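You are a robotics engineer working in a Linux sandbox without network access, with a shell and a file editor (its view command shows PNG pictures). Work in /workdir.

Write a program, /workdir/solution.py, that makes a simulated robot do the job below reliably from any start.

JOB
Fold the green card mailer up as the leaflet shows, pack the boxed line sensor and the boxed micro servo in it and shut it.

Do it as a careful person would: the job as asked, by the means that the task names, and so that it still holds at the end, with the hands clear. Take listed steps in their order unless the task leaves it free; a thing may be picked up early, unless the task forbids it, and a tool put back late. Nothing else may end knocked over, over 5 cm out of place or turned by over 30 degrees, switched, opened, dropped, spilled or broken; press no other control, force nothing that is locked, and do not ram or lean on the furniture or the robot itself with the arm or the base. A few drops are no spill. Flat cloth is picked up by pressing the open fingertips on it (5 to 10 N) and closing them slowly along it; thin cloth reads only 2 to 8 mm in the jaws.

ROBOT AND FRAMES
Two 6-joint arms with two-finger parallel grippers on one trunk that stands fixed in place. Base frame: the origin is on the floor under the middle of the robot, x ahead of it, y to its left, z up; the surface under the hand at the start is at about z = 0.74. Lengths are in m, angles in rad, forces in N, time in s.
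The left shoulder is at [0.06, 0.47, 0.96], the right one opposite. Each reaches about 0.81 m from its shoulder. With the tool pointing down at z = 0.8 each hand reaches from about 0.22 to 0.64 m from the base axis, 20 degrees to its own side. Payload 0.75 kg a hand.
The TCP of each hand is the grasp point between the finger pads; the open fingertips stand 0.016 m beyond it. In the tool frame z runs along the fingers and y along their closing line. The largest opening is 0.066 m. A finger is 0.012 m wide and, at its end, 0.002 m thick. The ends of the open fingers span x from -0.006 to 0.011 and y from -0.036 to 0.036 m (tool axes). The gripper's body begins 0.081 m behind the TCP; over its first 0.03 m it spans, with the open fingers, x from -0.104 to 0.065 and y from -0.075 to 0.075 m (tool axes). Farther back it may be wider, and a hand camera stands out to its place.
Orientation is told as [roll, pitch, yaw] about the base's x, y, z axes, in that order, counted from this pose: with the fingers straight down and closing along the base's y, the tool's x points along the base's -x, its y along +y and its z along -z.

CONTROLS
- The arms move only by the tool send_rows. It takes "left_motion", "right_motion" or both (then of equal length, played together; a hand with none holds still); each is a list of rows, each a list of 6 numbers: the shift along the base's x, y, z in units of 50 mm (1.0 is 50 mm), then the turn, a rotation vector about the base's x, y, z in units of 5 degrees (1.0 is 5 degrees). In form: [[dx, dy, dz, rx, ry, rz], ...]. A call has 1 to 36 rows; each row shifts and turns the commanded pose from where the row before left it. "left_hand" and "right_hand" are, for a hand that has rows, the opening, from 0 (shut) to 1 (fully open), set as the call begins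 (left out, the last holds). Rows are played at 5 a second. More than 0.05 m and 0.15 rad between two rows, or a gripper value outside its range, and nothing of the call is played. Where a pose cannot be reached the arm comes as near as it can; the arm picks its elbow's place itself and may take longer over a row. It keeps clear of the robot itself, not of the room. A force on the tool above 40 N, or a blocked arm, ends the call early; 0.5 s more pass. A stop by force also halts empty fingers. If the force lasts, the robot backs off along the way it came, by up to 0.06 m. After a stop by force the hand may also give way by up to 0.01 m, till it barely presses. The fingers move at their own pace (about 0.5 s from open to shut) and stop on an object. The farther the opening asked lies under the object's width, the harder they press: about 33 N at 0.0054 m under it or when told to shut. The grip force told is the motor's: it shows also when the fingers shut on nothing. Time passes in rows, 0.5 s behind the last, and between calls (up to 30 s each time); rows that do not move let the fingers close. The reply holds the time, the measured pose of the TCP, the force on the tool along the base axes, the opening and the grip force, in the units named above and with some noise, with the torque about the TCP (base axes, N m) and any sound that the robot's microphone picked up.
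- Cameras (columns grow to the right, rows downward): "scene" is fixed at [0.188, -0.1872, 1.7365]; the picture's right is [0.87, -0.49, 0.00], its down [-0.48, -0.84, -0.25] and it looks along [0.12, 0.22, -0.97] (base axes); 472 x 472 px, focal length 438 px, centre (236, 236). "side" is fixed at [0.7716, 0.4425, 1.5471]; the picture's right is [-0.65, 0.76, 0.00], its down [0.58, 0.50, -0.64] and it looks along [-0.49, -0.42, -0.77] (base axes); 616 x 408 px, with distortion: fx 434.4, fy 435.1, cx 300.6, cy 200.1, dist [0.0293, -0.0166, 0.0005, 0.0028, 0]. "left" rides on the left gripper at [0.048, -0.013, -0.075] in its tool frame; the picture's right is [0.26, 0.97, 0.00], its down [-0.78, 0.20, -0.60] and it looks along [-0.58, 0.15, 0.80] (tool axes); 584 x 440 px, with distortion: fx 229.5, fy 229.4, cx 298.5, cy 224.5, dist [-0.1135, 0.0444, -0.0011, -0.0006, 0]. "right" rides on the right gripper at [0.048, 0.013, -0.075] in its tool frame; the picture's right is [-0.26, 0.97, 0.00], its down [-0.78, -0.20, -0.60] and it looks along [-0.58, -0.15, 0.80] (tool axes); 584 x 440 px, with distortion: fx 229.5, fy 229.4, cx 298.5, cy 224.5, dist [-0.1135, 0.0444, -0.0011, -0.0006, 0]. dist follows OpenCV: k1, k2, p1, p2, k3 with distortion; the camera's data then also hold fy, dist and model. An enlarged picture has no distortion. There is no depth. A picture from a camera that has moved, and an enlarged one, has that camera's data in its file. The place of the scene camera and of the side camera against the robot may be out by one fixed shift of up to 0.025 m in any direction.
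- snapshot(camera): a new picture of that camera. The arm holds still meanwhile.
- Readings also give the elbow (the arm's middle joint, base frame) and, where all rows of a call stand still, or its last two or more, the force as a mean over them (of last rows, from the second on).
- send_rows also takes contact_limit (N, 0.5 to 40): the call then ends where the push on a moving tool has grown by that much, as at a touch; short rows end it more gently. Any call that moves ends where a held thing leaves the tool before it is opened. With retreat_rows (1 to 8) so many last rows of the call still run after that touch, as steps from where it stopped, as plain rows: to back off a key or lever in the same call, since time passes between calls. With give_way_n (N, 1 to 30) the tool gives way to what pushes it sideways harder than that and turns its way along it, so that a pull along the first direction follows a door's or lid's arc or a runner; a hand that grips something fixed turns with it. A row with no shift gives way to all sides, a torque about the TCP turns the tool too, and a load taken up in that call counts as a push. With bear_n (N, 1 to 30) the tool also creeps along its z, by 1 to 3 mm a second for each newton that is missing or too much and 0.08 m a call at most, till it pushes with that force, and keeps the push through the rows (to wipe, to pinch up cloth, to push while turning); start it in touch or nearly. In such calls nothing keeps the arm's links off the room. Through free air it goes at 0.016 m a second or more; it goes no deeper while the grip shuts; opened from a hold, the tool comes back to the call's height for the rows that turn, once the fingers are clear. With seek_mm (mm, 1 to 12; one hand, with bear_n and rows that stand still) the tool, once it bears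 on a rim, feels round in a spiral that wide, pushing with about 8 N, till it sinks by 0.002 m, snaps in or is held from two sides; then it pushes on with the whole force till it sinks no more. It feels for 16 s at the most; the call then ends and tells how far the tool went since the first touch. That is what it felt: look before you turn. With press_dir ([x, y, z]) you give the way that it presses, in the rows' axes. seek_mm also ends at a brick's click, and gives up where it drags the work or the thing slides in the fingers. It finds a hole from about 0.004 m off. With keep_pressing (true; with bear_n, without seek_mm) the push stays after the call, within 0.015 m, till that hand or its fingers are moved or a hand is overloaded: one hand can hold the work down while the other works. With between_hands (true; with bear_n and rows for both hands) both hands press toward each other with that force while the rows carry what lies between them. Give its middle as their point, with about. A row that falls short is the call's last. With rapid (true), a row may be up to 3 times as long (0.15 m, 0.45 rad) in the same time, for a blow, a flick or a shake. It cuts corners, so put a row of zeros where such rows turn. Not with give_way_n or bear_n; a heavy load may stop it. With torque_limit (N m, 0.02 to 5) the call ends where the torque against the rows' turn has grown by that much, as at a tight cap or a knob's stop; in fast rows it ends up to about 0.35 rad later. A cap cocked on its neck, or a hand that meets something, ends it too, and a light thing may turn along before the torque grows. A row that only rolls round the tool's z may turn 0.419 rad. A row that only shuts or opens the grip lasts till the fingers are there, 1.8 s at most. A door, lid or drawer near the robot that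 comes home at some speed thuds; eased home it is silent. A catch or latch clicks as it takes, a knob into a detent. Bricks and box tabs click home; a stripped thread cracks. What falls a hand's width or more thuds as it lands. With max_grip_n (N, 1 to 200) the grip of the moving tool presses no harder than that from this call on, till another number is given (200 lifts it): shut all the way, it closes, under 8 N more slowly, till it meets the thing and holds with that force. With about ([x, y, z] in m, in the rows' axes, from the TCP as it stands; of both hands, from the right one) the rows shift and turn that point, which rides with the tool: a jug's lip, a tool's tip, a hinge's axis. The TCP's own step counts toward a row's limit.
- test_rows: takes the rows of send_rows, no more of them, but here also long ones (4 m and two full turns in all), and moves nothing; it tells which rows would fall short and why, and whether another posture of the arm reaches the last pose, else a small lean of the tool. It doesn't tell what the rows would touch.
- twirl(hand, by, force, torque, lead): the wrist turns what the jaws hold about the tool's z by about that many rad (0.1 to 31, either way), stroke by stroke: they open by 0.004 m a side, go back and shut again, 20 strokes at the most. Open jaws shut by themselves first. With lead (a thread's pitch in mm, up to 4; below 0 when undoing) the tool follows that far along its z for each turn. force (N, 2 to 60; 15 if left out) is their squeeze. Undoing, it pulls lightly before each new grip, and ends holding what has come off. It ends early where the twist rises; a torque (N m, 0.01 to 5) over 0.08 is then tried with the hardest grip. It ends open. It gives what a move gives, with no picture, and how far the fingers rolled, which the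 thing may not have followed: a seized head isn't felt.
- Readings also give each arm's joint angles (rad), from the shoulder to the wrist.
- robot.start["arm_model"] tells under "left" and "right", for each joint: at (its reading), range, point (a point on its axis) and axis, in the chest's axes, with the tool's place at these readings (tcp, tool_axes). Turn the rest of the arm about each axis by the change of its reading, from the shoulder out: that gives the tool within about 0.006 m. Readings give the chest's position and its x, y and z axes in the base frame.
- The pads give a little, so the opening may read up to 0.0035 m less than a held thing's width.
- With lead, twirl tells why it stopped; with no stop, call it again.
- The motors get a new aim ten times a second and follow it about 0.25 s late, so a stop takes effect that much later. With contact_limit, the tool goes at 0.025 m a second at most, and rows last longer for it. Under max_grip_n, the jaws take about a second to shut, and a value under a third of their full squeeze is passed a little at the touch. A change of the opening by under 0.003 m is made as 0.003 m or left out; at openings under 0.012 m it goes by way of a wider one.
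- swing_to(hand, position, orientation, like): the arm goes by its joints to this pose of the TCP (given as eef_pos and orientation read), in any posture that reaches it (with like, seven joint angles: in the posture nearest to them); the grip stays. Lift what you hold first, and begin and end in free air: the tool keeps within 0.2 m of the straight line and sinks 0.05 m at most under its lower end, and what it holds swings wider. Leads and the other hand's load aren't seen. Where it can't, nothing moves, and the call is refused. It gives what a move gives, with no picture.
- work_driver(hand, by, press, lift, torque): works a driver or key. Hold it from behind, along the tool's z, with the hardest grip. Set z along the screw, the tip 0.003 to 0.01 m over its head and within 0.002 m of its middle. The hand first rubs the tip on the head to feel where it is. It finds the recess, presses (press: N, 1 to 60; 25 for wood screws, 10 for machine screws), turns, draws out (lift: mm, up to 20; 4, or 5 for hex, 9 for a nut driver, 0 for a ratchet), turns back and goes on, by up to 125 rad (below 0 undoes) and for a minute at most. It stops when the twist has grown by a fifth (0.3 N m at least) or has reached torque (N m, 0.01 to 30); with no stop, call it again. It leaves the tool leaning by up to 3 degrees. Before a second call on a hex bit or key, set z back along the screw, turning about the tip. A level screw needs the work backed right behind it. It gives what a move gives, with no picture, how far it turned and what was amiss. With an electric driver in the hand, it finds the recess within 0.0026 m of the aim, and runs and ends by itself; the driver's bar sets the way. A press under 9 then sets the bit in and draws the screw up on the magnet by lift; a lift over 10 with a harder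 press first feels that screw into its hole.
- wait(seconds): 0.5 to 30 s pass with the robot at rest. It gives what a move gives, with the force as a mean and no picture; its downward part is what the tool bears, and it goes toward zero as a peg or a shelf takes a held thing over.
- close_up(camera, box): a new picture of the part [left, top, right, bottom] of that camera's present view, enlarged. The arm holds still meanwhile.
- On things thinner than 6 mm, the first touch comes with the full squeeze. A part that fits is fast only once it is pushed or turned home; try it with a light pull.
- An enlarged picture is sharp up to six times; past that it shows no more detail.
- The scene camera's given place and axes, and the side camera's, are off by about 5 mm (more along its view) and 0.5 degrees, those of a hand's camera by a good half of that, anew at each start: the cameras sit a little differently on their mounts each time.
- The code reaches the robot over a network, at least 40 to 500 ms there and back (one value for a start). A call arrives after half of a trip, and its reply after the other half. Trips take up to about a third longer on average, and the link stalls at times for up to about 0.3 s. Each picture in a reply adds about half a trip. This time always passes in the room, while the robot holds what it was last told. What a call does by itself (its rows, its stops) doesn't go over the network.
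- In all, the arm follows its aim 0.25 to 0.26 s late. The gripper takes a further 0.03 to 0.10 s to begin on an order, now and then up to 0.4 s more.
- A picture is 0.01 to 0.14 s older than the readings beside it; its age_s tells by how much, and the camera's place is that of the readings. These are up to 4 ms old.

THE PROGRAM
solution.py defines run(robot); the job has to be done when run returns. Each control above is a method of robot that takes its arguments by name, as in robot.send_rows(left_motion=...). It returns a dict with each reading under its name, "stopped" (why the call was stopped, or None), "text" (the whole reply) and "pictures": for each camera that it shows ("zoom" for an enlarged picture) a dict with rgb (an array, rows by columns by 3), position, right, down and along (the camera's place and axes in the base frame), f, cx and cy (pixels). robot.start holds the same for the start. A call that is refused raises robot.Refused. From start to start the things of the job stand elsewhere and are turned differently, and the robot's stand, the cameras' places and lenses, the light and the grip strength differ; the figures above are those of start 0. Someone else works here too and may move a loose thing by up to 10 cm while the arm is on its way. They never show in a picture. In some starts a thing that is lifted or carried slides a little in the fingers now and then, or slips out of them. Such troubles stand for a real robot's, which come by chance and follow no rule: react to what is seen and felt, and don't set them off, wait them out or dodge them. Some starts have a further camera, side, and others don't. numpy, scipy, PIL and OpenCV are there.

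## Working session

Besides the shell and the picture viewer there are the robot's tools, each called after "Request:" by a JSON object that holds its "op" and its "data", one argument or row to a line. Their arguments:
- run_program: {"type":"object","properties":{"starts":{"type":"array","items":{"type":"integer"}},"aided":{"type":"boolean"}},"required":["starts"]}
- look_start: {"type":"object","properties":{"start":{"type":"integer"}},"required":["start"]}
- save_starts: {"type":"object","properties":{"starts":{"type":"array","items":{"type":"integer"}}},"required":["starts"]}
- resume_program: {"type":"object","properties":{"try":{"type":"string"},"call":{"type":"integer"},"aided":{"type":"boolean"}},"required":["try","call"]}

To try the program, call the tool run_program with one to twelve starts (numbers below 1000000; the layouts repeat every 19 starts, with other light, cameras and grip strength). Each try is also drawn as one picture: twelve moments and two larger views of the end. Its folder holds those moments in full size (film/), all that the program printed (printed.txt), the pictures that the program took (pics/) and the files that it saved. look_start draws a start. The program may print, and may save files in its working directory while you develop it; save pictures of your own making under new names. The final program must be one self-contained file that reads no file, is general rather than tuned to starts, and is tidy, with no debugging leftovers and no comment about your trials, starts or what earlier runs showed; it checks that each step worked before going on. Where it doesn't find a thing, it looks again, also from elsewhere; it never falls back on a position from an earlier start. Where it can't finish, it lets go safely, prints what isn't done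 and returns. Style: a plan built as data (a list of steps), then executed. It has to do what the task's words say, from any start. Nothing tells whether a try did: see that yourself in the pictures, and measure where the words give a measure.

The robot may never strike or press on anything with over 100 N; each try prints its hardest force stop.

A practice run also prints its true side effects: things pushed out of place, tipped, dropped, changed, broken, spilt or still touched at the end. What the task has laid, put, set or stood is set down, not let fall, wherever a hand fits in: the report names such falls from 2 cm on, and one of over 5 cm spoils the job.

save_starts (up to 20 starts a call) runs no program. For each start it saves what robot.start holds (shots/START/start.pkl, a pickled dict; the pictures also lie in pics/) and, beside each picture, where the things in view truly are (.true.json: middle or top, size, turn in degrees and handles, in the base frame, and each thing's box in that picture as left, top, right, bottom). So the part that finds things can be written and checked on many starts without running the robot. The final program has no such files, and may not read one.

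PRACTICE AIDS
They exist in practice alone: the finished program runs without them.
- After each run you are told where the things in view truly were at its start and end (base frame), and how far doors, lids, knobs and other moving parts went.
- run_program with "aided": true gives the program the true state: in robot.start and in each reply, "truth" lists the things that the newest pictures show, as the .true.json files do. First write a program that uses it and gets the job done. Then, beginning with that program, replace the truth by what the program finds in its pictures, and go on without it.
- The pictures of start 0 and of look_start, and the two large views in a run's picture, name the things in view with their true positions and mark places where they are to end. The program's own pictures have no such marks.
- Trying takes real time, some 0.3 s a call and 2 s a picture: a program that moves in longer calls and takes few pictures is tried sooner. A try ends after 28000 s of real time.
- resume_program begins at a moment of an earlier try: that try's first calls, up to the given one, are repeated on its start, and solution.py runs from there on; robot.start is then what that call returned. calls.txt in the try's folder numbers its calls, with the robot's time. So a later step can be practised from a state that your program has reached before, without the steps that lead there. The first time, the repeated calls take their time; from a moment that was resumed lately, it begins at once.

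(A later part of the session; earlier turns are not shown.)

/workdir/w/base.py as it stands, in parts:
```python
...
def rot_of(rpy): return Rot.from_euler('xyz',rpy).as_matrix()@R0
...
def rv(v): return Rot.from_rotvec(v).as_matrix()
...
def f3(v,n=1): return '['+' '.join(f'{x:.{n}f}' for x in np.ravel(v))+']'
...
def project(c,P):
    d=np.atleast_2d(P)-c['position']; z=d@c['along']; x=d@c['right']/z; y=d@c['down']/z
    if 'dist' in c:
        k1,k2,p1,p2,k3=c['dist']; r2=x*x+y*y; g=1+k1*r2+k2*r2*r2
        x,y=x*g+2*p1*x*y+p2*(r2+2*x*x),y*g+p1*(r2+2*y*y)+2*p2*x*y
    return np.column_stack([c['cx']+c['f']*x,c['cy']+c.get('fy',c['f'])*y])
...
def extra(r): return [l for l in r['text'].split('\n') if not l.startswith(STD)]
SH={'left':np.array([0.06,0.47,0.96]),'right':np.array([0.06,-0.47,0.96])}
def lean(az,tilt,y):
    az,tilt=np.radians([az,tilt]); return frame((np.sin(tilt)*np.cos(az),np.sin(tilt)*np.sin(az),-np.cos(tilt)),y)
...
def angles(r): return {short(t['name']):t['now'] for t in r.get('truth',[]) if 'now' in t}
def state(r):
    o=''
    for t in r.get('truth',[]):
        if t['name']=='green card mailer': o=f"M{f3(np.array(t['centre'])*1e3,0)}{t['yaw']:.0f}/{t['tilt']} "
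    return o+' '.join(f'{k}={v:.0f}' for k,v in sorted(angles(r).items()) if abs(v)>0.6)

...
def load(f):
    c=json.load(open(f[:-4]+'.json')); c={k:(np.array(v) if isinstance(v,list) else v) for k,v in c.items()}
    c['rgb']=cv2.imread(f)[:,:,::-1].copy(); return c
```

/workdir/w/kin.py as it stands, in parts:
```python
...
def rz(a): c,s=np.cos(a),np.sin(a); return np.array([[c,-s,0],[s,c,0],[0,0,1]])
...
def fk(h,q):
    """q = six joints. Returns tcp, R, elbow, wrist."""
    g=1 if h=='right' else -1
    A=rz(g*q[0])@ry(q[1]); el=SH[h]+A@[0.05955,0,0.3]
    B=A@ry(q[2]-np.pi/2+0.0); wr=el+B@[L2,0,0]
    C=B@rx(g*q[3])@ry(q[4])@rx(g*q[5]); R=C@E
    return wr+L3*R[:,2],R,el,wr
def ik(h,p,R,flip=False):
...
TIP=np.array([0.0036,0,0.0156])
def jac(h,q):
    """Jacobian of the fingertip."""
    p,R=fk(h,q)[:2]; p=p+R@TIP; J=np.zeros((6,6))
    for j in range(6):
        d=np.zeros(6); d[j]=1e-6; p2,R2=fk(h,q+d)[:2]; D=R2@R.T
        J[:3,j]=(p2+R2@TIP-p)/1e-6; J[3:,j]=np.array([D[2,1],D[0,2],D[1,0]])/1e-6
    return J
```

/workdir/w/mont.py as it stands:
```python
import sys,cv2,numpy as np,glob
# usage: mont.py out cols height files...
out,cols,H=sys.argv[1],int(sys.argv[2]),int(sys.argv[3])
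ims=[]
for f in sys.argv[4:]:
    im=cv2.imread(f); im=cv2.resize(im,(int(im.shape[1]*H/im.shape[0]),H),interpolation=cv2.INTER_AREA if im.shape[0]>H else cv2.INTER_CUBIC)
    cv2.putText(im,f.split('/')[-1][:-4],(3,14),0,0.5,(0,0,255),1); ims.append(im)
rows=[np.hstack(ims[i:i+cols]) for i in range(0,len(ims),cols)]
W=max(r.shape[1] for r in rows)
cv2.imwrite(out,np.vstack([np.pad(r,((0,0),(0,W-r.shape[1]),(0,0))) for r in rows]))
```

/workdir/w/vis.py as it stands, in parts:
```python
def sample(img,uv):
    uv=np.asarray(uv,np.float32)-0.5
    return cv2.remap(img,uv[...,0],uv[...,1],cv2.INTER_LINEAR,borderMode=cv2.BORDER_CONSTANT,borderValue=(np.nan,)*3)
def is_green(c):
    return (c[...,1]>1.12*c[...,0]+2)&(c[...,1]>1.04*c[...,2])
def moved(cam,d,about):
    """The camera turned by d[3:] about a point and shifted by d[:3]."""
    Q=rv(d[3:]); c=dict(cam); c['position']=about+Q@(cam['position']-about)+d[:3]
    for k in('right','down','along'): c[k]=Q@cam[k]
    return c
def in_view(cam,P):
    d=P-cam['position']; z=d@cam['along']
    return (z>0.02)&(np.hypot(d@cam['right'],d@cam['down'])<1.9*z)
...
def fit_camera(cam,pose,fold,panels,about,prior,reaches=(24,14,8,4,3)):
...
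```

```bash
cd /workdir; cat > w/t2.py <<'E'
import glob
for f in('base','kin'): exec(open(f'w/{f}.py').read())
np.set_printoptions(precision=2,suppress=True,linewidth=150)
def jtcp(h,q):
    J=jac(h,q); R=fk(h,q)[1]; r=R@TIP
    J[:3]-=np.cross(J[3:].T,r).T; return J
def grav(h,q):
    F=np.zeros(6)
    def zs(q):
        p,R,el,wr=fk(h,q); return 9.81*(1.0*el[2]+0.7*wr[2]+0.9*(p-0.12*R[:,2]-0.01*R[:,0])[2])
    for j in range(6):
        d=np.zeros(6); d[j]=1e-5; F[j]=(zs(q+d)-zs(q-d))/2e-5
    return F
for pat in ('runs/010*','runs/00[4-8]*'):
  X=[];Y=[];G=[]
  for f in glob.glob(pat+'/log.jsonl'):
    for l in open(f):
        d=json.loads(l); r=d['r']
        if r['stopped']: continue
        for h in('left','right'):
            p,R=map(np.array,d['cmd'][h]); qc=ik(h,p+[0,0,.007],R); q=ik(h,np.array(r[h+'_eef_pos']),rot_of(r[h+'_orientation']))
            if qc is None or q is None or q[4]<0.25 or np.abs(qc-q).max()>0.15: continue
            X.append(qc-q); Y.append(jtcp(h,q).T@np.r_[r[h+'_wrist_force'],r[h+'_wrist_torque']]); G.append(grav(h,q))
  X,Y,G=map(np.array,(X,Y,G)); print(pat,len(X))
  for j in range(6):
    A=np.column_stack([X[:,j],G[:,j]*(j in(1,2)),np.ones(len(X))]); c=np.linalg.lstsq(A,Y[:,j],rcond=None)[0]
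    print(j,c,'sdY',Y[:,j].std().round(2),'res',(Y[:,j]-A@c).std().round(2),'sdX',(X[:,j].std()*1e3).round(1))
E
python3 w/t2.py
```

```text
runs/010* 108
0 [-11.67   0.     0.1 ] sdY 0.35 res 0.34 sdX 6.9
1 [-13.9   -0.08  -0.66] sdY 0.44 res 0.41 sdX 12.8
2 [-59.69  -0.51  -3.02] sdY 1.04 res 0.66 sdX 12.2
3 [-0.63  0.   -0.01] sdY 0.12 res 0.12 sdX 21.9
4 [13.36  0.   -0.1 ] sdY 0.62 res 0.59 sdX 13.2
5 [-0.01  0.    0.01] sdY 0.04 res 0.04 sdX 21.2
runs/00[4-8]* 41
0 [-44.55   0.     0.1 ] sdY 0.72 res 0.53 sdX 11.0
1 [-23.98   0.9    5.77] sdY 1.72 res 0.62 sdX 7.9
2 [-65.69  -0.23  -1.26] sdY 0.95 res 0.66 sdX 12.2
3 [ 0.68  0.   -0.01] sdY 0.25 res 0.25 sdX 21.8
4 [33.7   0.   -0.38] sdY 0.44 res 0.38 sdX 6.5
5 [-1.08  0.    0.02] sdY 0.05 res 0.04 sdX 19.6
```

```bash
cd /workdir; cat > w/arm.py <<'E'
SIDES=('left','right'); SGN={'left':1,'right':-1}
DRAG=np.array([5,11.5,5,1,0,6])*1e-3
def logm(R): return Rot.from_matrix(R).as_rotvec()
def tip_of(h,q): p,R=fk(h,q)[:2]; return p+R@TIP,R
def joints_for(h,P,R): return ik(h,np.asarray(P)-R@TIP,R)
def sag(h,q):
    p,R,el,wr=fk(h,q); out=rz(-SGN[h]*q[0])[:,0]; c=p-0.12*R[:,2]-0.01*R[:,0]
    t2=9.81*(0.7*(wr-el)+0.9*(c-el))@out; t1=t2+9.81*2.6*(el-SH[h])@out
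    return np.array([0,0.002*t1,0.0013*t2,0,0,0])
class Arm:
    def __init__(s,h,r):
        s.h=h; s.off=np.zeros(6); s.drag=np.zeros(6); s.bias=np.zeros(6); s.grip=1.0; s.read(r); s.restart()
    def read(s,r):
        h=s.h; s.q=np.delete(r[h+'_joint angles'],2); s.p=np.array(r[h+'_eef_pos']); s.R=rot_of(r[h+'_orientation'])
        s.force=np.array(r[h+'_wrist_force']); s.width=r[h+'_grip_width']
    def restart(s): s.sent=(s.p,s.R); s.aim=s.q.copy(); s.drag[:]=0
    def pose(s):
        P,R=tip_of(s.h,s.q+s.off); return P+s.p-fk(s.h,s.q)[0],R
    def goal(s): return tip_of(s.h,s.aim+s.off)
    def error(s):
        (P,R),(Pg,Rg)=s.pose(),s.goal(); return np.r_[P-Pg,logm(R@Rg.T)]
    def row(s,q):
        q=q-s.off; s.drag=np.clip(s.drag+(q-s.aim)/0.003,-1,1); s.aim=q
        P,R=tip_of(s.h,q+DRAG*s.drag-sag(s.h,q)); R=rv(-s.bias[3:])@R; p=P-s.bias[:3]-[0,0,0.007]-R@TIP
        d,w=p-s.sent[0],logm(R@s.sent[1].T); k=min(1,0.049/max(np.linalg.norm(d),1e-9),0.148/max(np.linalg.norm(w),1e-9))
        s.sent=(s.sent[0]+k*d,rv(k*w)@s.sent[1])
        return [*(k*d/0.05),*(k*w/np.radians(5))]
    def leg(s,q0,P,R,by_joints):
        """function of 0..1 -> joints"""
        q1=joints_for(s.h,P,R)
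        if q1 is None: raise ValueError(f'{s.h} out of reach {P}')
        if by_joints: return lambda t:q0+(q1-q0)*t
        P0,Ra=tip_of(s.h,q0); w=logm(R@Ra.T)
        return lambda t:joints_for(s.h,P0+(P-P0)*t,rv(w*t)@Ra)
class Rig:
    def __init__(s,robot):
        s.robot=robot; s.last=robot.start; s.arm={h:Arm(h,robot.start) for h in SIDES}; s.calls=0
    def go(s,paths,speed=0.1,grip=None,by_joints=False,rest=0,learn=False,**kw):
        """paths: {hand: [(P,R),...]}; speed m/s"""
        n=max(len(p) for p in paths.values()); at={h:s.arm[h].aim+s.arm[h].off for h in paths}; pts={h:[at[h]] for h in paths}; T=[0]
        for k in range(n):
            legs={h:s.arm[h].leg(at[h],*p[min(k,len(p)-1)],by_joints) for h,p in paths.items()}
            for t in np.linspace(0,1,9)[1:]:
                dt=1e-6
                for h in paths:
                    q=legs[h](t); (P0,Ra),(P1,Rb)=tip_of(h,at[h]),tip_of(h,q)
                    dt=max(dt,np.linalg.norm(P1-P0)/speed,np.linalg.norm(logm(Rb@Ra.T))/min(0.6,speed*12),np.abs(q-at[h]).max()/min(1.0,speed*20)); at[h]=q; pts[h].append(q)
                T.append(T[-1]+dt)
        N=max(1,int(np.ceil(T[-1]/0.2))); ts=np.r_[np.linspace(0,T[-1],N+1)[1:],[T[-1]]*rest]
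        Q={h:np.column_stack([np.interp(ts,T,c) for c in np.array(pts[h]).T]) for h in paths}
        for h,g in (grip or {}).items(): s.arm[h].grip=g; kw[h+'_hand']=g
        for i in range(0,len(ts),36):
            s.take(s.robot.send_rows(**{h+'_motion':[s.arm[h].row(q) for q in Q[h][i:i+36]] for h in paths},**kw))
            if s.last['stopped']:
                print('STOPPED',s.last['stopped'])
                for h in paths: s.arm[h].restart()
                return False
        if learn:
            for h in paths: s.arm[h].bias+=s.arm[h].error()*np.array([.7,.7,.7,.4,.4,.4])
        return True
    def take(s,r):
        s.last=r; s.calls+=1
        for a in s.arm.values(): a.read(r)
        with open('log.jsonl','a') as f:
            f.write(json.dumps({'arm':{h:{'sent':[a.sent[0].tolist(),a.sent[1].tolist()],'aim':a.aim.tolist(),'drag':a.drag.tolist(),'bias':a.bias.tolist(),'off':a.off.tolist(),'grip':a.grip} for h,a in s.arm.items()},'r':{k:v for k,v in r.items() if k!='pictures'}})+'\n')
    def restore(s,run):
        for l in open(f'/workdir/runs/{run}/log.jsonl'):
            d=json.loads(l)
            if d['r']['time_s']>s.robot.start['time_s']+1e-6: break
            keep=d
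        for h,a in s.arm.items():
            d=keep['arm'][h]; a.sent=tuple(map(np.array,d['sent'])); a.grip=d['grip']
            for k in('aim','drag','bias','off'): setattr(a,k,np.array(d[k]))
OFF={7:([-29,3,-11,83,40,-68],[-21,-5,5,57,-9,-15]),0:([-6,-13,17,33,-41,113],[8,5,-1,-38,10,5])}
class Dev:
    """Experiment helpers in the mailer frame (mm, z from the bench)."""
    def __init__(s,robot,start=7,run=None):
        s.rig=Rig(robot); s.robot=robot; s.M=np.array({7:(0.3552,0.0104,0.74),0:(0.3322,-0.0519,0.74)}[start]); s.yaw=0; s.ang={}
        for h,o in zip(SIDES,OFF[start]): s.rig.arm[h].off=np.array(o)*1e-3
        if run: s.rig.restore(run)
        s.track()
    def track(s):
        for t in s.rig.last.get('truth',[]):
            if t['name']=='green card mailer':
                c=np.array(t['centre'][:2]); y=np.radians(t['yaw']+90); s.seen=t
                if np.abs(c-s.M[:2]).max()>0.0009: s.M[:2]=c
                if abs(y-s.yaw)>0.012: s.yaw=y
        s.ang.update(angles(s.rig.last))
    def W(s,p,R): return s.M+rz(s.yaw)@np.array(p,float)*1e-3,rz(s.yaw)@R
    def go(s,tag,speed=0.1,quiet=False,**k):
        paths={h:[s.W(*x) for x in k.pop(h[0].upper())] for h in SIDES if h[0].upper() in k}
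        M,yaw=s.M.copy(),s.yaw
        ok=s.rig.go(paths,speed,**k); o=tag; s.track()
        for h in paths:
            a=s.rig.arm[h]; Q=rz(-yaw)
            o+=f" {h[0]}{f3(Q@(a.pose()[0]-M)*1e3)}e{f3(Q@a.error()[:3]*1e3,0)}F{f3(Q@a.force,0)}"
        if not quiet or not ok or extra(s.rig.last): print(o,state(s.rig.last),*extra(s.rig.last))
        return ok
    def shot(s,*cams):
        for c in cams: s.robot.snapshot(camera=c)
    def zoom(s,cam,p,size):
        import pickle
        c=pickle.load(open('/workdir/shots/7/start.pkl','rb'))['pictures'][cam]; P=s.W(p,np.eye(3))[0]; u,v=project(c,P)[0]; H,W=c['rgb'].shape[:2]
        r=size/2*c['f']/((P-c['position'])@c['along']); w=r*W/H
        u=np.clip(u,w,W-w); v=np.clip(v,r,H-r); s.robot.close_up(camera=cam,box=[int(u-w),int(v-r),int(u+w),int(v+r)])
E
python3 - <<'E'
import pickle
s=pickle.load(open('/workdir/shots/7/start.pkl','rb'))
print(s['pictures'].keys(), s['left_eef_pos'],s['right_eef_pos'])
for f in('base','kin','arm'): exec(open(f'/workdir/w/{f}.py').read())
M=np.array((0.3552,0.0104,0.74))
def chk(h,p,az,tilt,y):
    q=joints_for(h,M+np.array(p)*1e-3,lean(az,tilt,y)); print(h,p,az,tilt,y,None if q is None else f3(q,2))
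for t in (0,10,20,30):
    chk('left',(-78,140,0),-90,t,(0,1,0)); chk('left',(0,217,0),-90,t,(0,1,0)); chk('right',(-20,-10,3),90,t,(1,0,0)); chk('left',(-113,60,0),0,t,(1,0,0))
E
```

```text
dict_keys(['scene', 'right', 'left', 'side']) [0.3245, 0.141, 0.9987] [0.326, -0.1356, 1.0265]
left (-78, 140, 0) -90 0 (0, 1, 0) [0.97 0.52 1.95 -0.00 0.67 0.97]
left (0, 217, 0) -90 0 (0, 1, 0) [0.68 0.52 1.96 -0.00 0.66 0.68]
right (-20, -10, 3) 90 0 (1, 0, 0) [1.04 0.92 1.12 0.00 1.10 2.61]
left (-113, 60, 0) 0 0 (1, 0, 0) [1.15 0.64 1.70 -0.00 0.80 -0.42]
left (-78, 140, 0) -90 10 (0, 1, 0) [0.91 0.47 2.07 0.24 0.47 0.70]
left (0, 217, 0) -90 10 (0, 1, 0) [0.60 0.48 2.05 0.29 0.53 0.36]
right (-20, -10, 3) 90 10 (1, 0, 0) [1.00 0.82 1.34 0.13 0.84 2.49]
left (-113, 60, 0) 0 10 (1, 0, 0) [1.23 0.62 1.77 -0.25 0.71 -0.16]
left (-78, 140, 0) -90 20 (0, 1, 0) [0.84 0.45 2.18 0.77 0.33 0.13]
left (0, 217, 0) -90 20 (0, 1, 0) [0.51 0.47 2.13 0.72 0.47 -0.13]
right (-20, -10, 3) 90 20 (1, 0, 0) [0.96 0.76 1.51 0.35 0.61 2.27]
left (-113, 60, 0) 0 20 (1, 0, 0) [1.31 0.62 1.82 -0.55 0.69 0.16]
left (-78, 140, 0) -90 30 (0, 1, 0) [0.76 0.46 2.27 1.50 0.37 -0.66]
left (0, 217, 0) -90 30 (0, 1, 0) [0.42 0.50 2.19 1.16 0.52 -0.62]
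right (-20, -10, 3) 90 30 (1, 0, 0) [0.92 0.73 1.64 0.77 0.45 1.84]
left (-113, 60, 0) 0 30 (1, 0, 0) [1.39 0.64 1.84 -0.82 0.73 0.47]
```

```bash
cd /workdir; ls runs/010_start7/pics | head -4; python3 w/mont.py w/m.png 2 440 shots/7/pics/000_scene.png shots/7/pics/000_left.png 2>&1 | tail -1; ls shots/7/pics
```

```text
000_left.json
000_left.png
000_right.json
000_right.png
000_left.json
000_left.png
000_left.true.json
000_right.json
000_right.png
000_right.true.json
000_scene.json
000_scene.png
000_scene.true.json
000_side.json
000_side.png
000_side.true.json
```

```bash
cd /workdir; cat > w/e6.py <<'E'
def pad(F,R,s,gap): return (np.array(F,float)-s*gap/2*R[:,1],R)
def run(robot):
    d=Dev(robot); Rr=lean(90,10,(1,0,0)); Rl=lean(-90,8,(0,1,0))
    d.go('up',0.2,L=[((-60,170,120),Rl)],R=[((-10,-60,120),Rr)],by_joints=True,grip={'right':0.3},learn=True)
    d.go('near',L=[pad((-78,143,12),Rl,1,66.6)],R=[((-10,-10,15),Rr)],learn=True,rest=1)
    d.go('near',L=[pad((-78,143,6),Rl,1,66.6)],R=[((-10,-10,8),Rr)],learn=True,rest=1)
    d.shot('scene')
    for z in (3,0,-4,-8): d.go(f'hold{z}',0.03,R=[((-10,-10,z),Rr)],rest=2)
    for z in (2,0,-1): d.go(f'land{z}',0.03,L=[pad((-78,143,z),Rl,1,66.6)],rest=2)
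    d.shot('left')
    for v in (140,137,134): d.go(f'in{v}',0.02,L=[pad((-78,v,0.3),Rl,1,66.6)],rest=2)
    for a in (5,10,20,30,45,60,75,90):
        c,s=np.cos(np.radians(a)),np.sin(np.radians(a))
        d.go(f'arc{a}',0.04,L=[pad((-78,89.9+44*c,0.3+44*s),Rl,1,66.6)])
        if a in(20,60): d.shot('left')
    d.go('off',0.05,L=[pad((-78,95,70),Rl,1,66.6)]); d.shot('left')
    d.rig.take(robot.wait(seconds=5)); print(state(d.rig.last))
E
cat w/base.py w/kin.py w/arm.py w/e6.py > solution.py
```

```text
(no output)
```

Request:
{"op": "run_program", "data": {
  "starts": [7],
  "aided": true
}}

```text
start 7: the program ran to its end; ended at 38 s after 28 calls; force stops 0; side effects: post box is still touched; picture: runs/011_start7/film.png
truly, at the start (base frame, m): green card mailer middle [0.355, 0.01, 0.741], turned -90.0 degrees; boxed line sensor middle [0.456, -0.285, 0.748], turned -122.0 degrees; green card mailer inside top [0.359, 0.01, 0.743], turned -90.0 degrees; boxed micro servo middle [0.414, 0.328, 0.748], turned -103.0 degrees; green card mailer left outer wall middle [0.355, 0.133, 0.741], turned to -0.0 degrees (shut 90.0, open 0.0); green card mailer left wall top middle [0.355, 0.166, 0.741], turned to 0.0 degrees (shut 90.0, open 0.0); green card mailer left front ear middle [0.273, 0.124, 0.741], turned to -0.0 degrees (shut 90.0, open 0.0); green card mailer left inner wall middle [0.355, 0.199, 0.741], turned to 0.0 degrees (shut 90.0, open 0.0); green card mailer left back ear middle [0.437, 0.124, 0.741], turned to 0.0 degrees (shut 90.0, open 0.0); green card mailer right wall top middle [0.355, -0.145, 0.741], turned to 0.0 degrees (shut 90.0, open 0.0); green card mailer right outer wall middle [0.355, -0.113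, 0.741], turned to -0.0 degrees (shut 90.0, open 0.0); green card mailer right inner wall middle [0.355, -0.178, 0.741], turned to 0.0 degrees (shut 90.0, open 0.0); green card mailer right front ear middle [0.273, -0.103, 0.741], turned to -0.0 degrees (shut 90.0, open 0.0); green card mailer front wall middle [0.272, 0.01, 0.741], turned to 0.0 degrees (shut 90.0, open 0.0); green card mailer right back ear middle [0.438, -0.103, 0.741], turned to 0.0 degrees (shut 90.0, open 0.0); green card mailer back wall middle [0.439, 0.01, 0.741], turned to -0.0 degrees (shut 90.0, open 0.0)
truly, at the end (base frame, m): green card mailer middle [0.357, 0.015, 0.741], turned -90.0 degrees; boxed line sensor middle [0.456, -0.285, 0.748], turned -122.0 degrees; green card mailer inside top [0.361, 0.015, 0.743], turned -90.0 degrees; boxed micro servo middle [0.414, 0.328, 0.748], turned -103.0 degrees; green card mailer front wall middle [0.274, 0.015, 0.742], turned to 0.1 degrees (shut 90.0, open 0.0); green card mailer back wall middle [0.44, 0.014, 0.741], turned to 0.0 degrees (shut 90.0, open 0.0); green card mailer left front ear middle [0.275, 0.128, 0.742], turned to 0.3 degrees (shut 90.0, open 0.0); green card mailer right outer wall middle [0.357, -0.108, 0.742], turned to 0.0 degrees (shut 90.0, open 0.0); green card mailer right front ear middle [0.274, -0.099, 0.742], turned to 0.0 degrees (shut 90.0, open 0.0); green card mailer left outer wall middle [0.357, 0.138, 0.742], turned to 0.0 degrees (shut 90.0, open 0.0); green card mailer right back ear middle [0.439, -0.099, 0.742], turned to 0.0 degrees (shut 90.0, open 0.0); green card mailer right wall top middle [0.357, -0.141, 0.742], turned to -0.0 degrees (shut 90.0, open 0.0); green card mailer left wall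 top middle [0.357, 0.17, 0.742], turned to -0.0 degrees (shut 90.0, open 0.0); green card mailer left back ear middle [0.439, 0.128, 0.742], turned to 0.0 degrees (shut 90.0, open 0.0); green card mailer left inner wall middle [0.357, 0.203, 0.742], turned to -0.0 degrees (shut 90.0, open 0.0); green card mailer right inner wall middle [0.356, -0.174, 0.742], turned to -0.0 degrees (shut 90.0, open 0.0)
truly, parts that move: green card mailer left outer wall turns from 90 (shut) to 0 (open) degrees: -0 at the start, -0 to -0 on the way, 0 at the end; green card mailer left wall top turns from 90 (shut) to 0 (open) degrees: 0 at the start, 0 to 0 on the way, -0 at the end; green card mailer left front ear turns from 90 (shut) to 0 (open) degrees: -0 at the start, -0 to 0.3 on the way, 0.3 at the end; green card mailer left inner wall turns from 90 (shut) to 0 (open) degrees: 0 at the start, 0 to 0 on the way, -0 at the end; green card mailer left back ear turns from 90 (shut) to 0 (open) degrees: 0 at the start, 0 to 0 on the way, 0 at the end; green card mailer right wall top turns from 90 (shut) to 0 (open) degrees: 0 at the start, 0 to 0 on the way, -0 at the end; green card mailer right outer wall turns from 90 (shut) to 0 (open) degrees: -0 at the start, -0 to -0 on the way, 0 at the end; green card mailer right inner wall turns from 90 (shut) to 0 (open) degrees: 0 at the start, 0 to 0 on the way, -0 at the end
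up l[-60.4 168.2 123.1]e[-0 -2 3]F[2 -4 -0] r[-9.5 -61.1 121.3]e[1 -1 1]F[0 -0 2] M[355 10 741]-90/0 
near l[-79.7 112.2 14.4]e[-2 2 -2]F[-2 3 1] r[-8.8 -12.2 15.2]e[1 -2 0]F[-3 -4 0] M[355 10 741]-90/0 
near l[-79.4 109.8 9.2]e[-1 -0 -1]F[-3 2 2] r[-7.9 -7.9 10.8]e[2 2 3]F[1 -0 0] M[355 10 741]-90/0 
hold3 r[-9.5 -8.2 4.7]e[1 2 2]F[-0 -2 2] M[355 10 741]-90/0 
hold0 r[-9.5 -8.2 4.4]e[0 2 4]F[-3 -5 8] M[355 10 741]-90/0 
hold-4 r[-9.5 -7.6 4.5]e[0 2 9]F[-3 -7 12] M[355 11 741]-90/0 
hold-8 r[-8.7 -5.6 4.4]e[1 4 12]F[-4 -8 16] M[356 13 741]-90/0 
land2 l[-76.6 107.7 8.0]e[1 -2 1]F[-0 -1 2] M[356 13 741]-90/0 
land0 l[-77.5 109.0 5.8]e[0 -1 1]F[-0 -0 1] M[356 13 741]-90/0 
land-1 l[-76.6 109.5 4.7]e[1 -1 1]F[-0 -0 2] M[356 14 741]-90/0 
in140 l[-75.4 108.4 4.9]e[3 1 -0]F[-0 3 1] M[356 14 741]-90/0 
in137 l[-76.0 104.2 6.2]e[2 0 1]F[-2 4 1] M[356 14 741]-90/0 
in134 l[-75.6 103.1 5.0]e[2 2 0]F[-1 4 2] M[356 14 741]-90/0 
arc5 l[-76.1 102.0 9.1]e[2 1 0]F[0 -1 -2] M[356 14 741]-90/0 
arc10 l[-76.1 101.4 12.4]e[2 1 -0]F[0 1 -2] M[356 14 741]-90/0 
arc20 l[-76.0 99.6 20.8]e[2 1 1]F[-0 2 -2] M[356 14 741]-90/0 
arc30 l[-76.1 96.2 27.6]e[2 1 1]F[-0 1 -2] M[357 14 741]-90/0 
arc45 l[-76.8 89.3 36.1]e[1 1 0]F[0 0 -2] M[357 14 741]-90/0 
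arc60 l[-77.1 79.9 43.3]e[1 1 0]F[-0 2 -1] M[357 14 741]-90/0 
arc75 l[-76.0 69.0 46.9]e[2 1 -1]F[-2 4 2] M[357 14 741]-90/0 
arc90 l[-75.1 58.9 50.1]e[3 2 1]F[-1 3 1] M[357 14 741]-90/0 
off l[-75.6 60.5 75.5]e[2 -1 1]F[1 -3 -2] M[357 14 741]-90/0 
M[357 15 741]-90/0
```

```bash
cd /workdir; ls runs/011_start7/pics | grep png; python3 w/mont.py w/m.png 2 600 $(ls runs/011_start7/pics/*left.png | tail -4 | head -2)
```

```text
000_left.png
000_right.png
000_scene.png
000_side.png
005_scene.png
014_left.png
023_left.png
027_left.png
032_left.png
```

View /workdir/w/m.png

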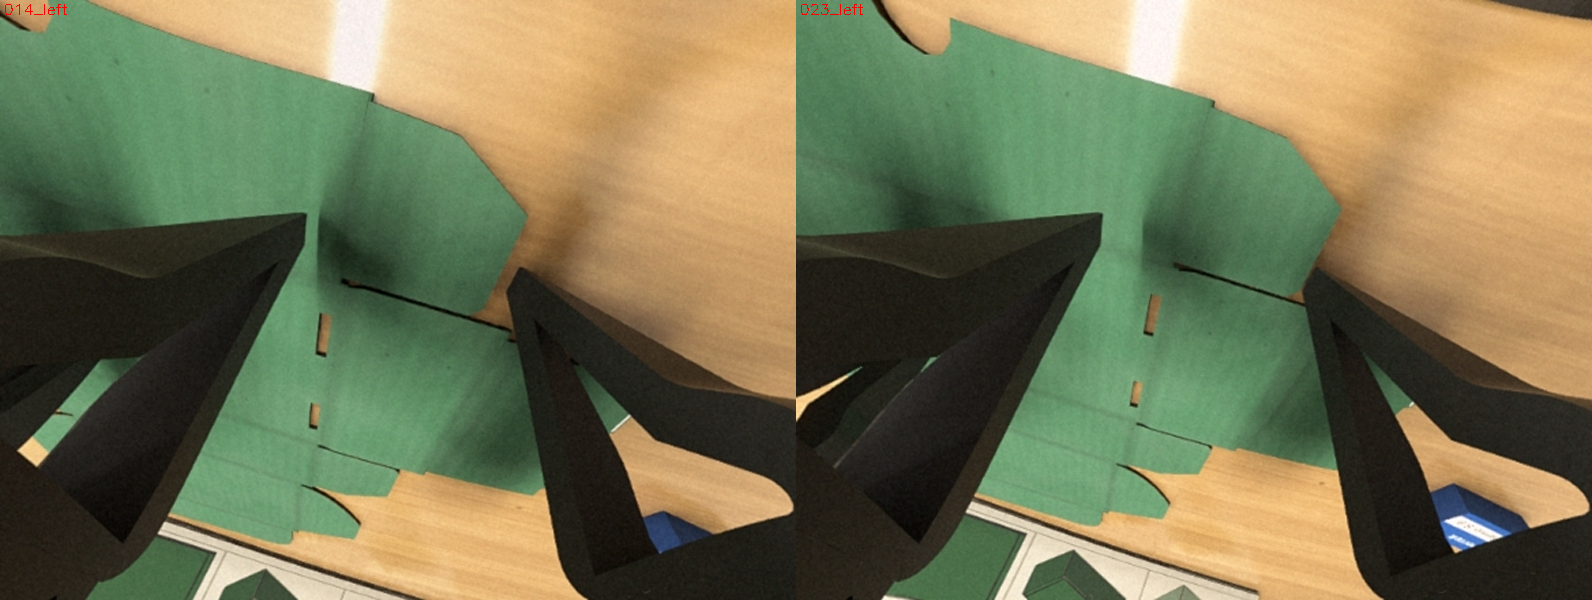

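```bash
cd /workdir; cat > w/t3.py <<'E'
for f in('base','kin','arm','model','vis'): exec(open(f'w/{f}.py').read())
import sys
L=[json.loads(l) for l in open('runs/011_start7/log.jsonl')]
for name,k in(('014',9),('023',15)):
    c=load(f'runs/011_start7/pics/{name}_left.png'); r=L[k]['r']; h='left'
    p,R=np.array(r['left_eef_pos']),rot_of(r['left_orientation']); q=np.delete(r['left_joint angles'],2)
    m=R.T@(c['position']-p); print('mount',f3(m*1e3), r['time_s'])
    pt,Rt=fk(h,q+np.array(OFF[7][0])*1e-3)[:2]; Q=Rt@R.T
    c['position']=pt+Rt@(m+np.array([-2,-1,4])*1e-3)
    for a in('right','down','along'): c[a]=Q@c[a]
    x,res,C,P=fit_camera(c,(0.356,0.014,0.7415,0),{},list(PANELS),pt+Rt@TIP,np.array([.01]*3+[.02]*3))
    print(f3(x*1e3),len(res),np.median(np.abs(res)))
    pts=np.array([pt+Rt@[x_,y_,0.0156] for y_ in(-.0333,.0333) for x_ in(-.0013,.00845)])
    print(f3(project(c,pts)*600/440))
E
python3 w/t3.py
```

```text
mount [47.7 -12.7 -74.3] 16.9
[1.4 4.4 0.4 -1.1 5.9 -7.9] 149 0.11197042361646936
[304.5 244.0 307.1 213.8 507.1 291.0 520.2 266.4]
mount [47.5 -12.6 -74.6] 24.2
[2.0 3.8 0.3 -0.6 4.1 -7.5] 144 0.1173897559078263
[304.6 242.8 307.2 212.6 506.9 290.1 520.1 265.4]
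```

```bash
cd /workdir; cat > w/t3.py <<'E'
for f in('base','kin','arm','model','vis'): exec(open(f'w/{f}.py').read())
import sys,glob
def chk(f,r,pose,h='left'):
    c=load(f)
    p,R=np.array(r['left_eef_pos']),rot_of(r['left_orientation']); q=np.delete(r['left_joint angles'],2)
    m=R.T@(c['position']-p)
    pt,Rt=fk(h,q+np.array(OFF[7][0])*1e-3)[:2]; Q=Rt@R.T
    c['position']=pt+Rt@(m+np.array([-2,-1,4])*1e-3)
    for a in('right','down','along'): c[a]=Q@c[a]
    o=fit_camera(c,pose,{},list(PANELS),pt+Rt@TIP,np.array([.01]*3+[.02]*3))
    if o: x,res,C,P=o; print(f[-12:],f3(q,2),f3(x*1e3),len(res),np.median(np.abs(res)).round(2),f3((p-fk(h,q)[0])*1e3),r['chest position'])
L=[json.loads(l) for l in open('runs/010_start7/log.jsonl')]
F=sorted(glob.glob('runs/010_start7/pics/*left.png'))[1:]
for i in range(0,26,4): chk(F[i],L[i+1]['r'],(0.3552,0.0104,0.7415,0))
L=[json.loads(l) for l in open('runs/011_start7/log.jsonl')]
for name,k in(('014',9),('023',15),('027',18),('032',21)): chk(f'runs/011_start7/pics/{name}_left.png',L[k]['r'],(0.3552,0.0104,0.7415,0)); print(state(L[k]['r']))
E
python3 w/t3.py
```

```text
003_left.png [0.67 0.55 1.52 0.45 0.96 0.16] [2.1 2.4 -0.2 2.2 6.2 -9.3] 174 0.11 [-0.2 -0.0 -0.3] [0.0, -0.0002, 0.9599]
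017_left.png [0.45 0.52 1.71 0.60 0.86 -0.96] [1.8 1.8 -0.6 0.9 4.4 -11.5] 209 0.07 [-0.2 -0.3 0.3] [0.0, -0.0002, 0.9599]
031_left.png [0.75 0.41 1.93 -0.82 0.46 1.24] [3.4 1.9 -0.4 -2.6 -2.6 -5.2] 37 0.24 [0.1 -0.2 0.2] [0.0, -0.0002, 0.9599]
045_left.png [0.73 0.58 1.72 0.43 0.32 0.48] [2.6 1.0 0.8 -2.9 7.2 -9.8] 128 0.12 [0.1 -0.2 0.4] [0.0, -0.0002, 0.9599]
059_left.png [0.49 0.50 1.79 0.38 0.82 0.36] [2.4 2.0 -2.2 1.9 0.6 -7.7] 42 0.1 [-0.1 -0.3 -0.2] [0.0, -0.0002, 0.9599]
073_left.png [0.36 0.60 1.66 0.72 0.96 0.14] [1.6 2.0 -2.0 -0.8 2.6 -8.4] 130 0.12 [0.2 0.3 -0.0] [0.0, -0.0002, 0.9599]
087_left.png [0.58 0.26 2.16 0.47 0.66 -0.07] [2.3 3.3 -0.9 -0.2 3.7 -11.6] 217 0.11 [0.0 -0.3 -0.2] [0.0, -0.0002, 0.9599]
014_left.png [0.98 0.51 1.96 0.08 0.52 0.89] [0.6 0.8 0.3 -1.1 5.8 -8.1] 149 0.11 [-0.4 0.3 -0.2] [-0.0002, -0.0003, 0.9599]
M[356 14 741]-90/0 
023_left.png [1.00 0.48 1.93 0.05 0.57 0.94] [1.2 0.2 0.3 -0.8 4.1 -7.6] 144 0.11 [0.4 0.0 -0.2] [-0.0002, -0.0003, 0.9599]
M[356 14 741]-90/0 
027_left.png [1.03 0.47 1.85 0.03 0.67 0.99] [0.5 0.0 0.3 -0.4 2.9 -9.0] 163 0.1 [-0.4 0.0 -0.2] [-0.0002, -0.0003, 0.9599]
M[357 14 741]-90/0 
032_left.png [1.05 0.45 1.76 0.02 0.78 1.03] [1.7 -0.0 0.8 -1.3 2.9 -7.6] 190 0.11 [0.3 0.0 -0.1] [-0.0002, -0.0003, 0.9599]
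M[357 14 741]-90/0 
```

```bash
cd /workdir; cat > w/cal.py <<'E'
TABLE=0.74
def bench_map(cam,values,x0,y0,nx,ny,cell):
    """Resample per-pixel values onto a grid on the bench (rows along x, columns along y)."""
    X,Y=np.meshgrid(x0+cell*np.arange(nx),y0+cell*np.arange(ny),indexing='ij')
    P=np.column_stack([X.ravel(),Y.ravel(),np.full(X.size,TABLE+CARD/2)]); k=in_view(cam,P); uv=np.full((len(P),2),-9.)
    uv[k]=project(cam,P[k]); return np.nan_to_num(sample(values,uv.reshape(nx,ny,2)))
def is_bench(c): return (c[...,0]>70)&(c[...,0]>0.97*c[...,1])
def match_blank(cam,centre,span,yaws,cell=0.003):
    """Best flat-blank pose (x, y, yaw) for the green in a picture, and the share of the blank that agrees."""
    img=cv2.GaussianBlur(cam['rgb'].astype(np.float32),(0,0),0.8); r=int(0.31/cell); n=int(span/cell)
    vote=bench_map(cam,is_green(img).astype(np.float32)-is_bench(img),centre[0]-(r+n)*cell,centre[1]-(r+n)*cell,2*(r+n)+1,2*(r+n)+1,cell)
    best=(-1,None)
    for yaw in yaws:
        m=np.zeros((2*r+1,2*r+1),np.uint8)
        for _,_,_,poly in PANELS.values(): cv2.fillPoly(m,[np.round((poly@rz(yaw).T)[:,1::-1]/cell+r).astype(np.int32)],1)
        t=2.0*m-cv2.dilate(m,np.ones((13,13),np.uint8)); s=cv2.matchTemplate(vote,t.astype(np.float32),cv2.TM_CCORR)/np.abs(t).sum()
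        i,j=np.unravel_index(s.argmax(),s.shape)
        if s[i,j]>best[0]: best=(s[i,j],np.array([centre[0]+(i-n)*cell,centre[1]+(j-n)*cell,yaw]))
    return best[1],best[0]
def axes(cam): return np.column_stack([cam['right'],cam['down'],cam['along']])
def with_pose(cam,p,A): return dict(cam,position=p,right=A[:,0],down=A[:,1],along=A[:,2])
def hand_camera(cam,h,q,cal):
    """Where a hand's camera truly is; cal = joint offsets, mount shift, mount turn."""
    (p0,Ra),(p1,Rb)=fk(h,q)[:2],fk(h,q+cal[:6])[:2]
    return with_pose(cam,p1+Rb@(Ra.T@(cam['position']-p0)+cal[6:9]),Rb@rv(cal[9:12])@Ra.T@axes(cam))
def in_box(cam,pose):
    Q=rz(-pose[2]); return with_pose(cam,Q@(cam['position']-[pose[0],pose[1],TABLE+CARD/2]),Q@axes(cam))
FLAT=(0,0,0,0)
def sight_blank(cam,pose,coarse):
    """Measure a camera's pose against the flat blank. -> (camera in the blank's frame, pivot, whitening matrix)"""
    if coarse:
        pose,share=match_blank(cam,pose,0.06,pose[2]+np.radians(np.arange(-10,11,2)))
        if share<0.08: return None
    c=in_box(cam,pose); about=c['position']-c['along']*c['position'][2]/min(c['along'][2],-0.7)
    prior=np.array([.02]*3+[.08]*3) if coarse else np.array([.008]*3+[.03]*3)
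    fit=fit_camera(c,FLAT,{},list(PANELS),about,prior,(24,16,10,6,4,3) if coarse else (14,8,4,3))
    if fit is None or len(fit[1])<50 or np.median(np.abs(fit[1]))>0.3: return None
    C=fit[2]*0.05+np.diag([1.5e-4]*3+[6e-4]*3)**2
    return moved(c,fit[0],about),about,np.linalg.inv(np.linalg.cholesky(C))
def pose_gap(c,seen,about):
    D=axes(c)@axes(seen).T
    return np.r_[c['position']-about-D@(seen['position']-about),logm(D)]
CAL_PRIOR=np.array([.03,.015,.015,.06,.04,.08]+[.003]*3+[.005]*3)
def bundle(sights,pose,cal,extra=None):
    """Joint offsets and camera mounts of both arms, and the blank's pose, from sights of the flat blank."""
    def res(x):
        c={'left':x[3:15],'right':x[15:]}; out=[(x[:3]-pose)/[.03,.03,.05],c['left']/CAL_PRIOR,c['right']/CAL_PRIOR]
        for h,q,cam,(seen,about,W) in sights:
            r=W@pose_gap(in_box(hand_camera(cam,h,q,c[h]),x[:3]),seen,about); out.append(r/(1+r@r/400)**0.25)
        if extra: out+=extra(c)
        return np.concatenate(out)
    x=np.r_[pose,cal['left'],cal['right']]
    for _ in range(4):
        r=res(x); J=np.column_stack([(res(x+d)-r)/1e-6 for d in np.eye(27)*1e-6]); x=x-np.linalg.lstsq(J,r,rcond=None)[0]
    return x[:3],{'left':x[3:15],'right':x[15:]},res(x)[27:],np.linalg.inv(J.T@J)
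E
cat > w/t3.py <<'E'
for f in('base','kin','arm','model','vis','cal'): exec(open(f'w/{f}.py').read())
import sys,glob,pickle
for st in (7,0):
    L=[json.loads(l) for l in open(f'runs/010_start{st}/log.jsonl')]
    sc=load(f'runs/010_start{st}/pics/000_scene.png'); t0=time.time()
    pose,share=match_blank(sc,(0.35,0),0.25,np.radians(np.arange(-180,180,4))); print(pose,share,time.time()-t0)
    cal={h:np.zeros(12) for h in SIDES}; S=[]
    for i in range(26):
        for h in SIDES:
            cam=load(sorted(glob.glob(f'runs/010_start{st}/pics/*{h}.png'))[1+i]); q=np.delete(L[i+1]['r'][h+'_joint angles'],2)
            s=sight_blank(hand_camera(cam,h,q,cal[h]),pose,sum(x[0]==h for x in S)<3)
            if s: S.append((h,q,cam,s))
        if i<5 or i in(7,10,25):
            pose,cal,r,C=bundle(S,pose,cal); print(i,len(S),f3(pose*1e3),f3(cal['left']*1e3,0),f3(cal['right']*1e3,0),r.std().round(2),round(time.time()-t0,1))
    print(f3(np.sqrt(np.diag(C))*1e3))
    G=np.array([pose_gap(in_box(hand_camera(cam,h,q,cal[h]),pose),s[0],s[1]) for h,q,cam,s in S]); print(f3(G.std(0)*1e3,2))
    pickle.dump((pose,cal),open(f'w/cal{st}.pkl','wb'))
E
python3 w/t3.py
```

```text
[0.353 0.024 0.   ] 0.8689505448400668 0.3439786434173584
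0 2 [352.7 20.6 4.2] [-12 1 1 30 12 -27 0 0 -0 0 0 0] [-4 -5 -0 33 5 -14 -0 -0 -1 -0 0 -0] 13.19 0.5
1 4 [358.0 9.4 28.7] [-27 2 2 80 18 -48 -4 -2 1 -4 3 1] [-28 -1 -0 61 -15 -57 1 -1 -4 2 3 -0] 2.77 0.7
2 6 [352.3 8.2 21.3] [-27 -6 3 87 36 -57 -2 -0 4 -1 -2 0] [-19 -1 8 56 -9 -35 3 -3 -7 -6 -3 0] 0.55 0.9
3 8 [352.9 10.0 17.1] [-31 -5 2 83 39 -62 -2 -0 4 2 0 0] [-18 -2 8 58 -10 -31 3 -2 -6 -3 -2 -0] 0.82 1.0
4 10 [352.3 10.1 10.8] [-31 -4 1 81 39 -67 -2 -1 4 3 1 0] [-19 -8 11 58 -9 -26 5 -1 -5 -1 -2 -0] 1.0 1.2
7 15 [352.1 9.4 7.2] [-29 -1 -4 79 42 -66 -2 -1 4 4 1 0] [-20 -10 13 58 -9 -24 6 -1 -4 0 -4 0] 1.15 1.6
10 20 [353.0 11.5 9.6] [-33 -4 -0 78 40 -67 -2 -0 4 5 2 1] [-17 -5 6 56 -8 -21 5 -1 -4 1 -5 -0] 1.27 2.0
25 49 [352.9 11.3 8.4] [-31 -3 -2 77 41 -65 -2 0 4 5 2 2] [-17 -5 6 57 -7 -22 6 -1 -4 2 -4 1] 1.76 3.5
[0.2 0.2 0.4 0.4 0.6 0.9 0.3 0.3 5.0 0.1 0.2 0.1 0.3 0.4 5.0 0.4 0.7 0.9 0.3 0.3 5.0 0.1 0.3 0.2 0.3 0.4 5.0]
[0.35 0.37 0.45 2.48 2.61 1.35]
[ 0.341 -0.039  0.   ] 0.9344216197874776 0.34851980209350586
0 2 [337.7 -42.7 -1.7] [8 -1 -1 0 -4 17 0 -0 0 -0 -0 -0] [2 -1 -2 -9 11 3 -0 0 -0 0 0 -0] 16.13 0.5
1 4 [335.0 -47.5 -3.0] [19 -2 1 1 -12 38 -2 -0 -0 1 1 -0] [-1 -1 -4 -16 15 -3 -1 -0 -0 1 -2 -0] 14.5 0.7
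2 6 [330.6 -55.8 -4.1] [31 0 -3 11 -17 62 -2 -1 -1 -2 -1 -0] [2 -3 7 -38 10 6 -3 -2 -1 4 -1 0] 13.02 0.8
3 8 [332.1 -55.8 -5.6] [25 -0 -4 14 -18 75 -3 -0 -1 1 0 -0] [1 1 2 -38 11 7 -4 -2 -2 5 -2 0] 11.94 1.0
4 10 [333.4 -56.9 -9.2] [18 -1 -7 17 -22 90 -3 0 -0 2 2 -0] [-3 1 3 -38 11 7 -4 -2 -2 5 -2 0] 9.97 1.2
7 15 [333.9 -58.8 -13.0] [10 -1 -6 26 -31 109 -3 0 -1 3 3 -0] [-7 -2 8 -37 10 6 -3 -2 -2 5 -3 0] 4.73 1.6
10 21 [332.2 -56.6 -10.5] [2 -4 5 33 -40 113 -1 0 -3 3 2 -1] [-1 -2 7 -37 10 7 -3 -2 -1 7 -3 0] 0.97 2.0
25 48 [332.3 -56.8 -9.9] [2 -4 5 34 -40 113 -1 0 -2 3 2 -1] [-2 -2 7 -37 10 7 -3 -2 -1 5 -4 1] 1.05 3.4
[0.2 0.2 0.5 0.4 0.7 1.0 0.3 0.4 5.0 0.1 0.3 0.2 0.3 0.4 5.0 0.4 0.8 0.9 0.3 0.3 5.0 0.1 0.2 0.2 0.3 0.4 5.0]
[0.43 0.29 0.43 2.61 2.36 2.38]
```

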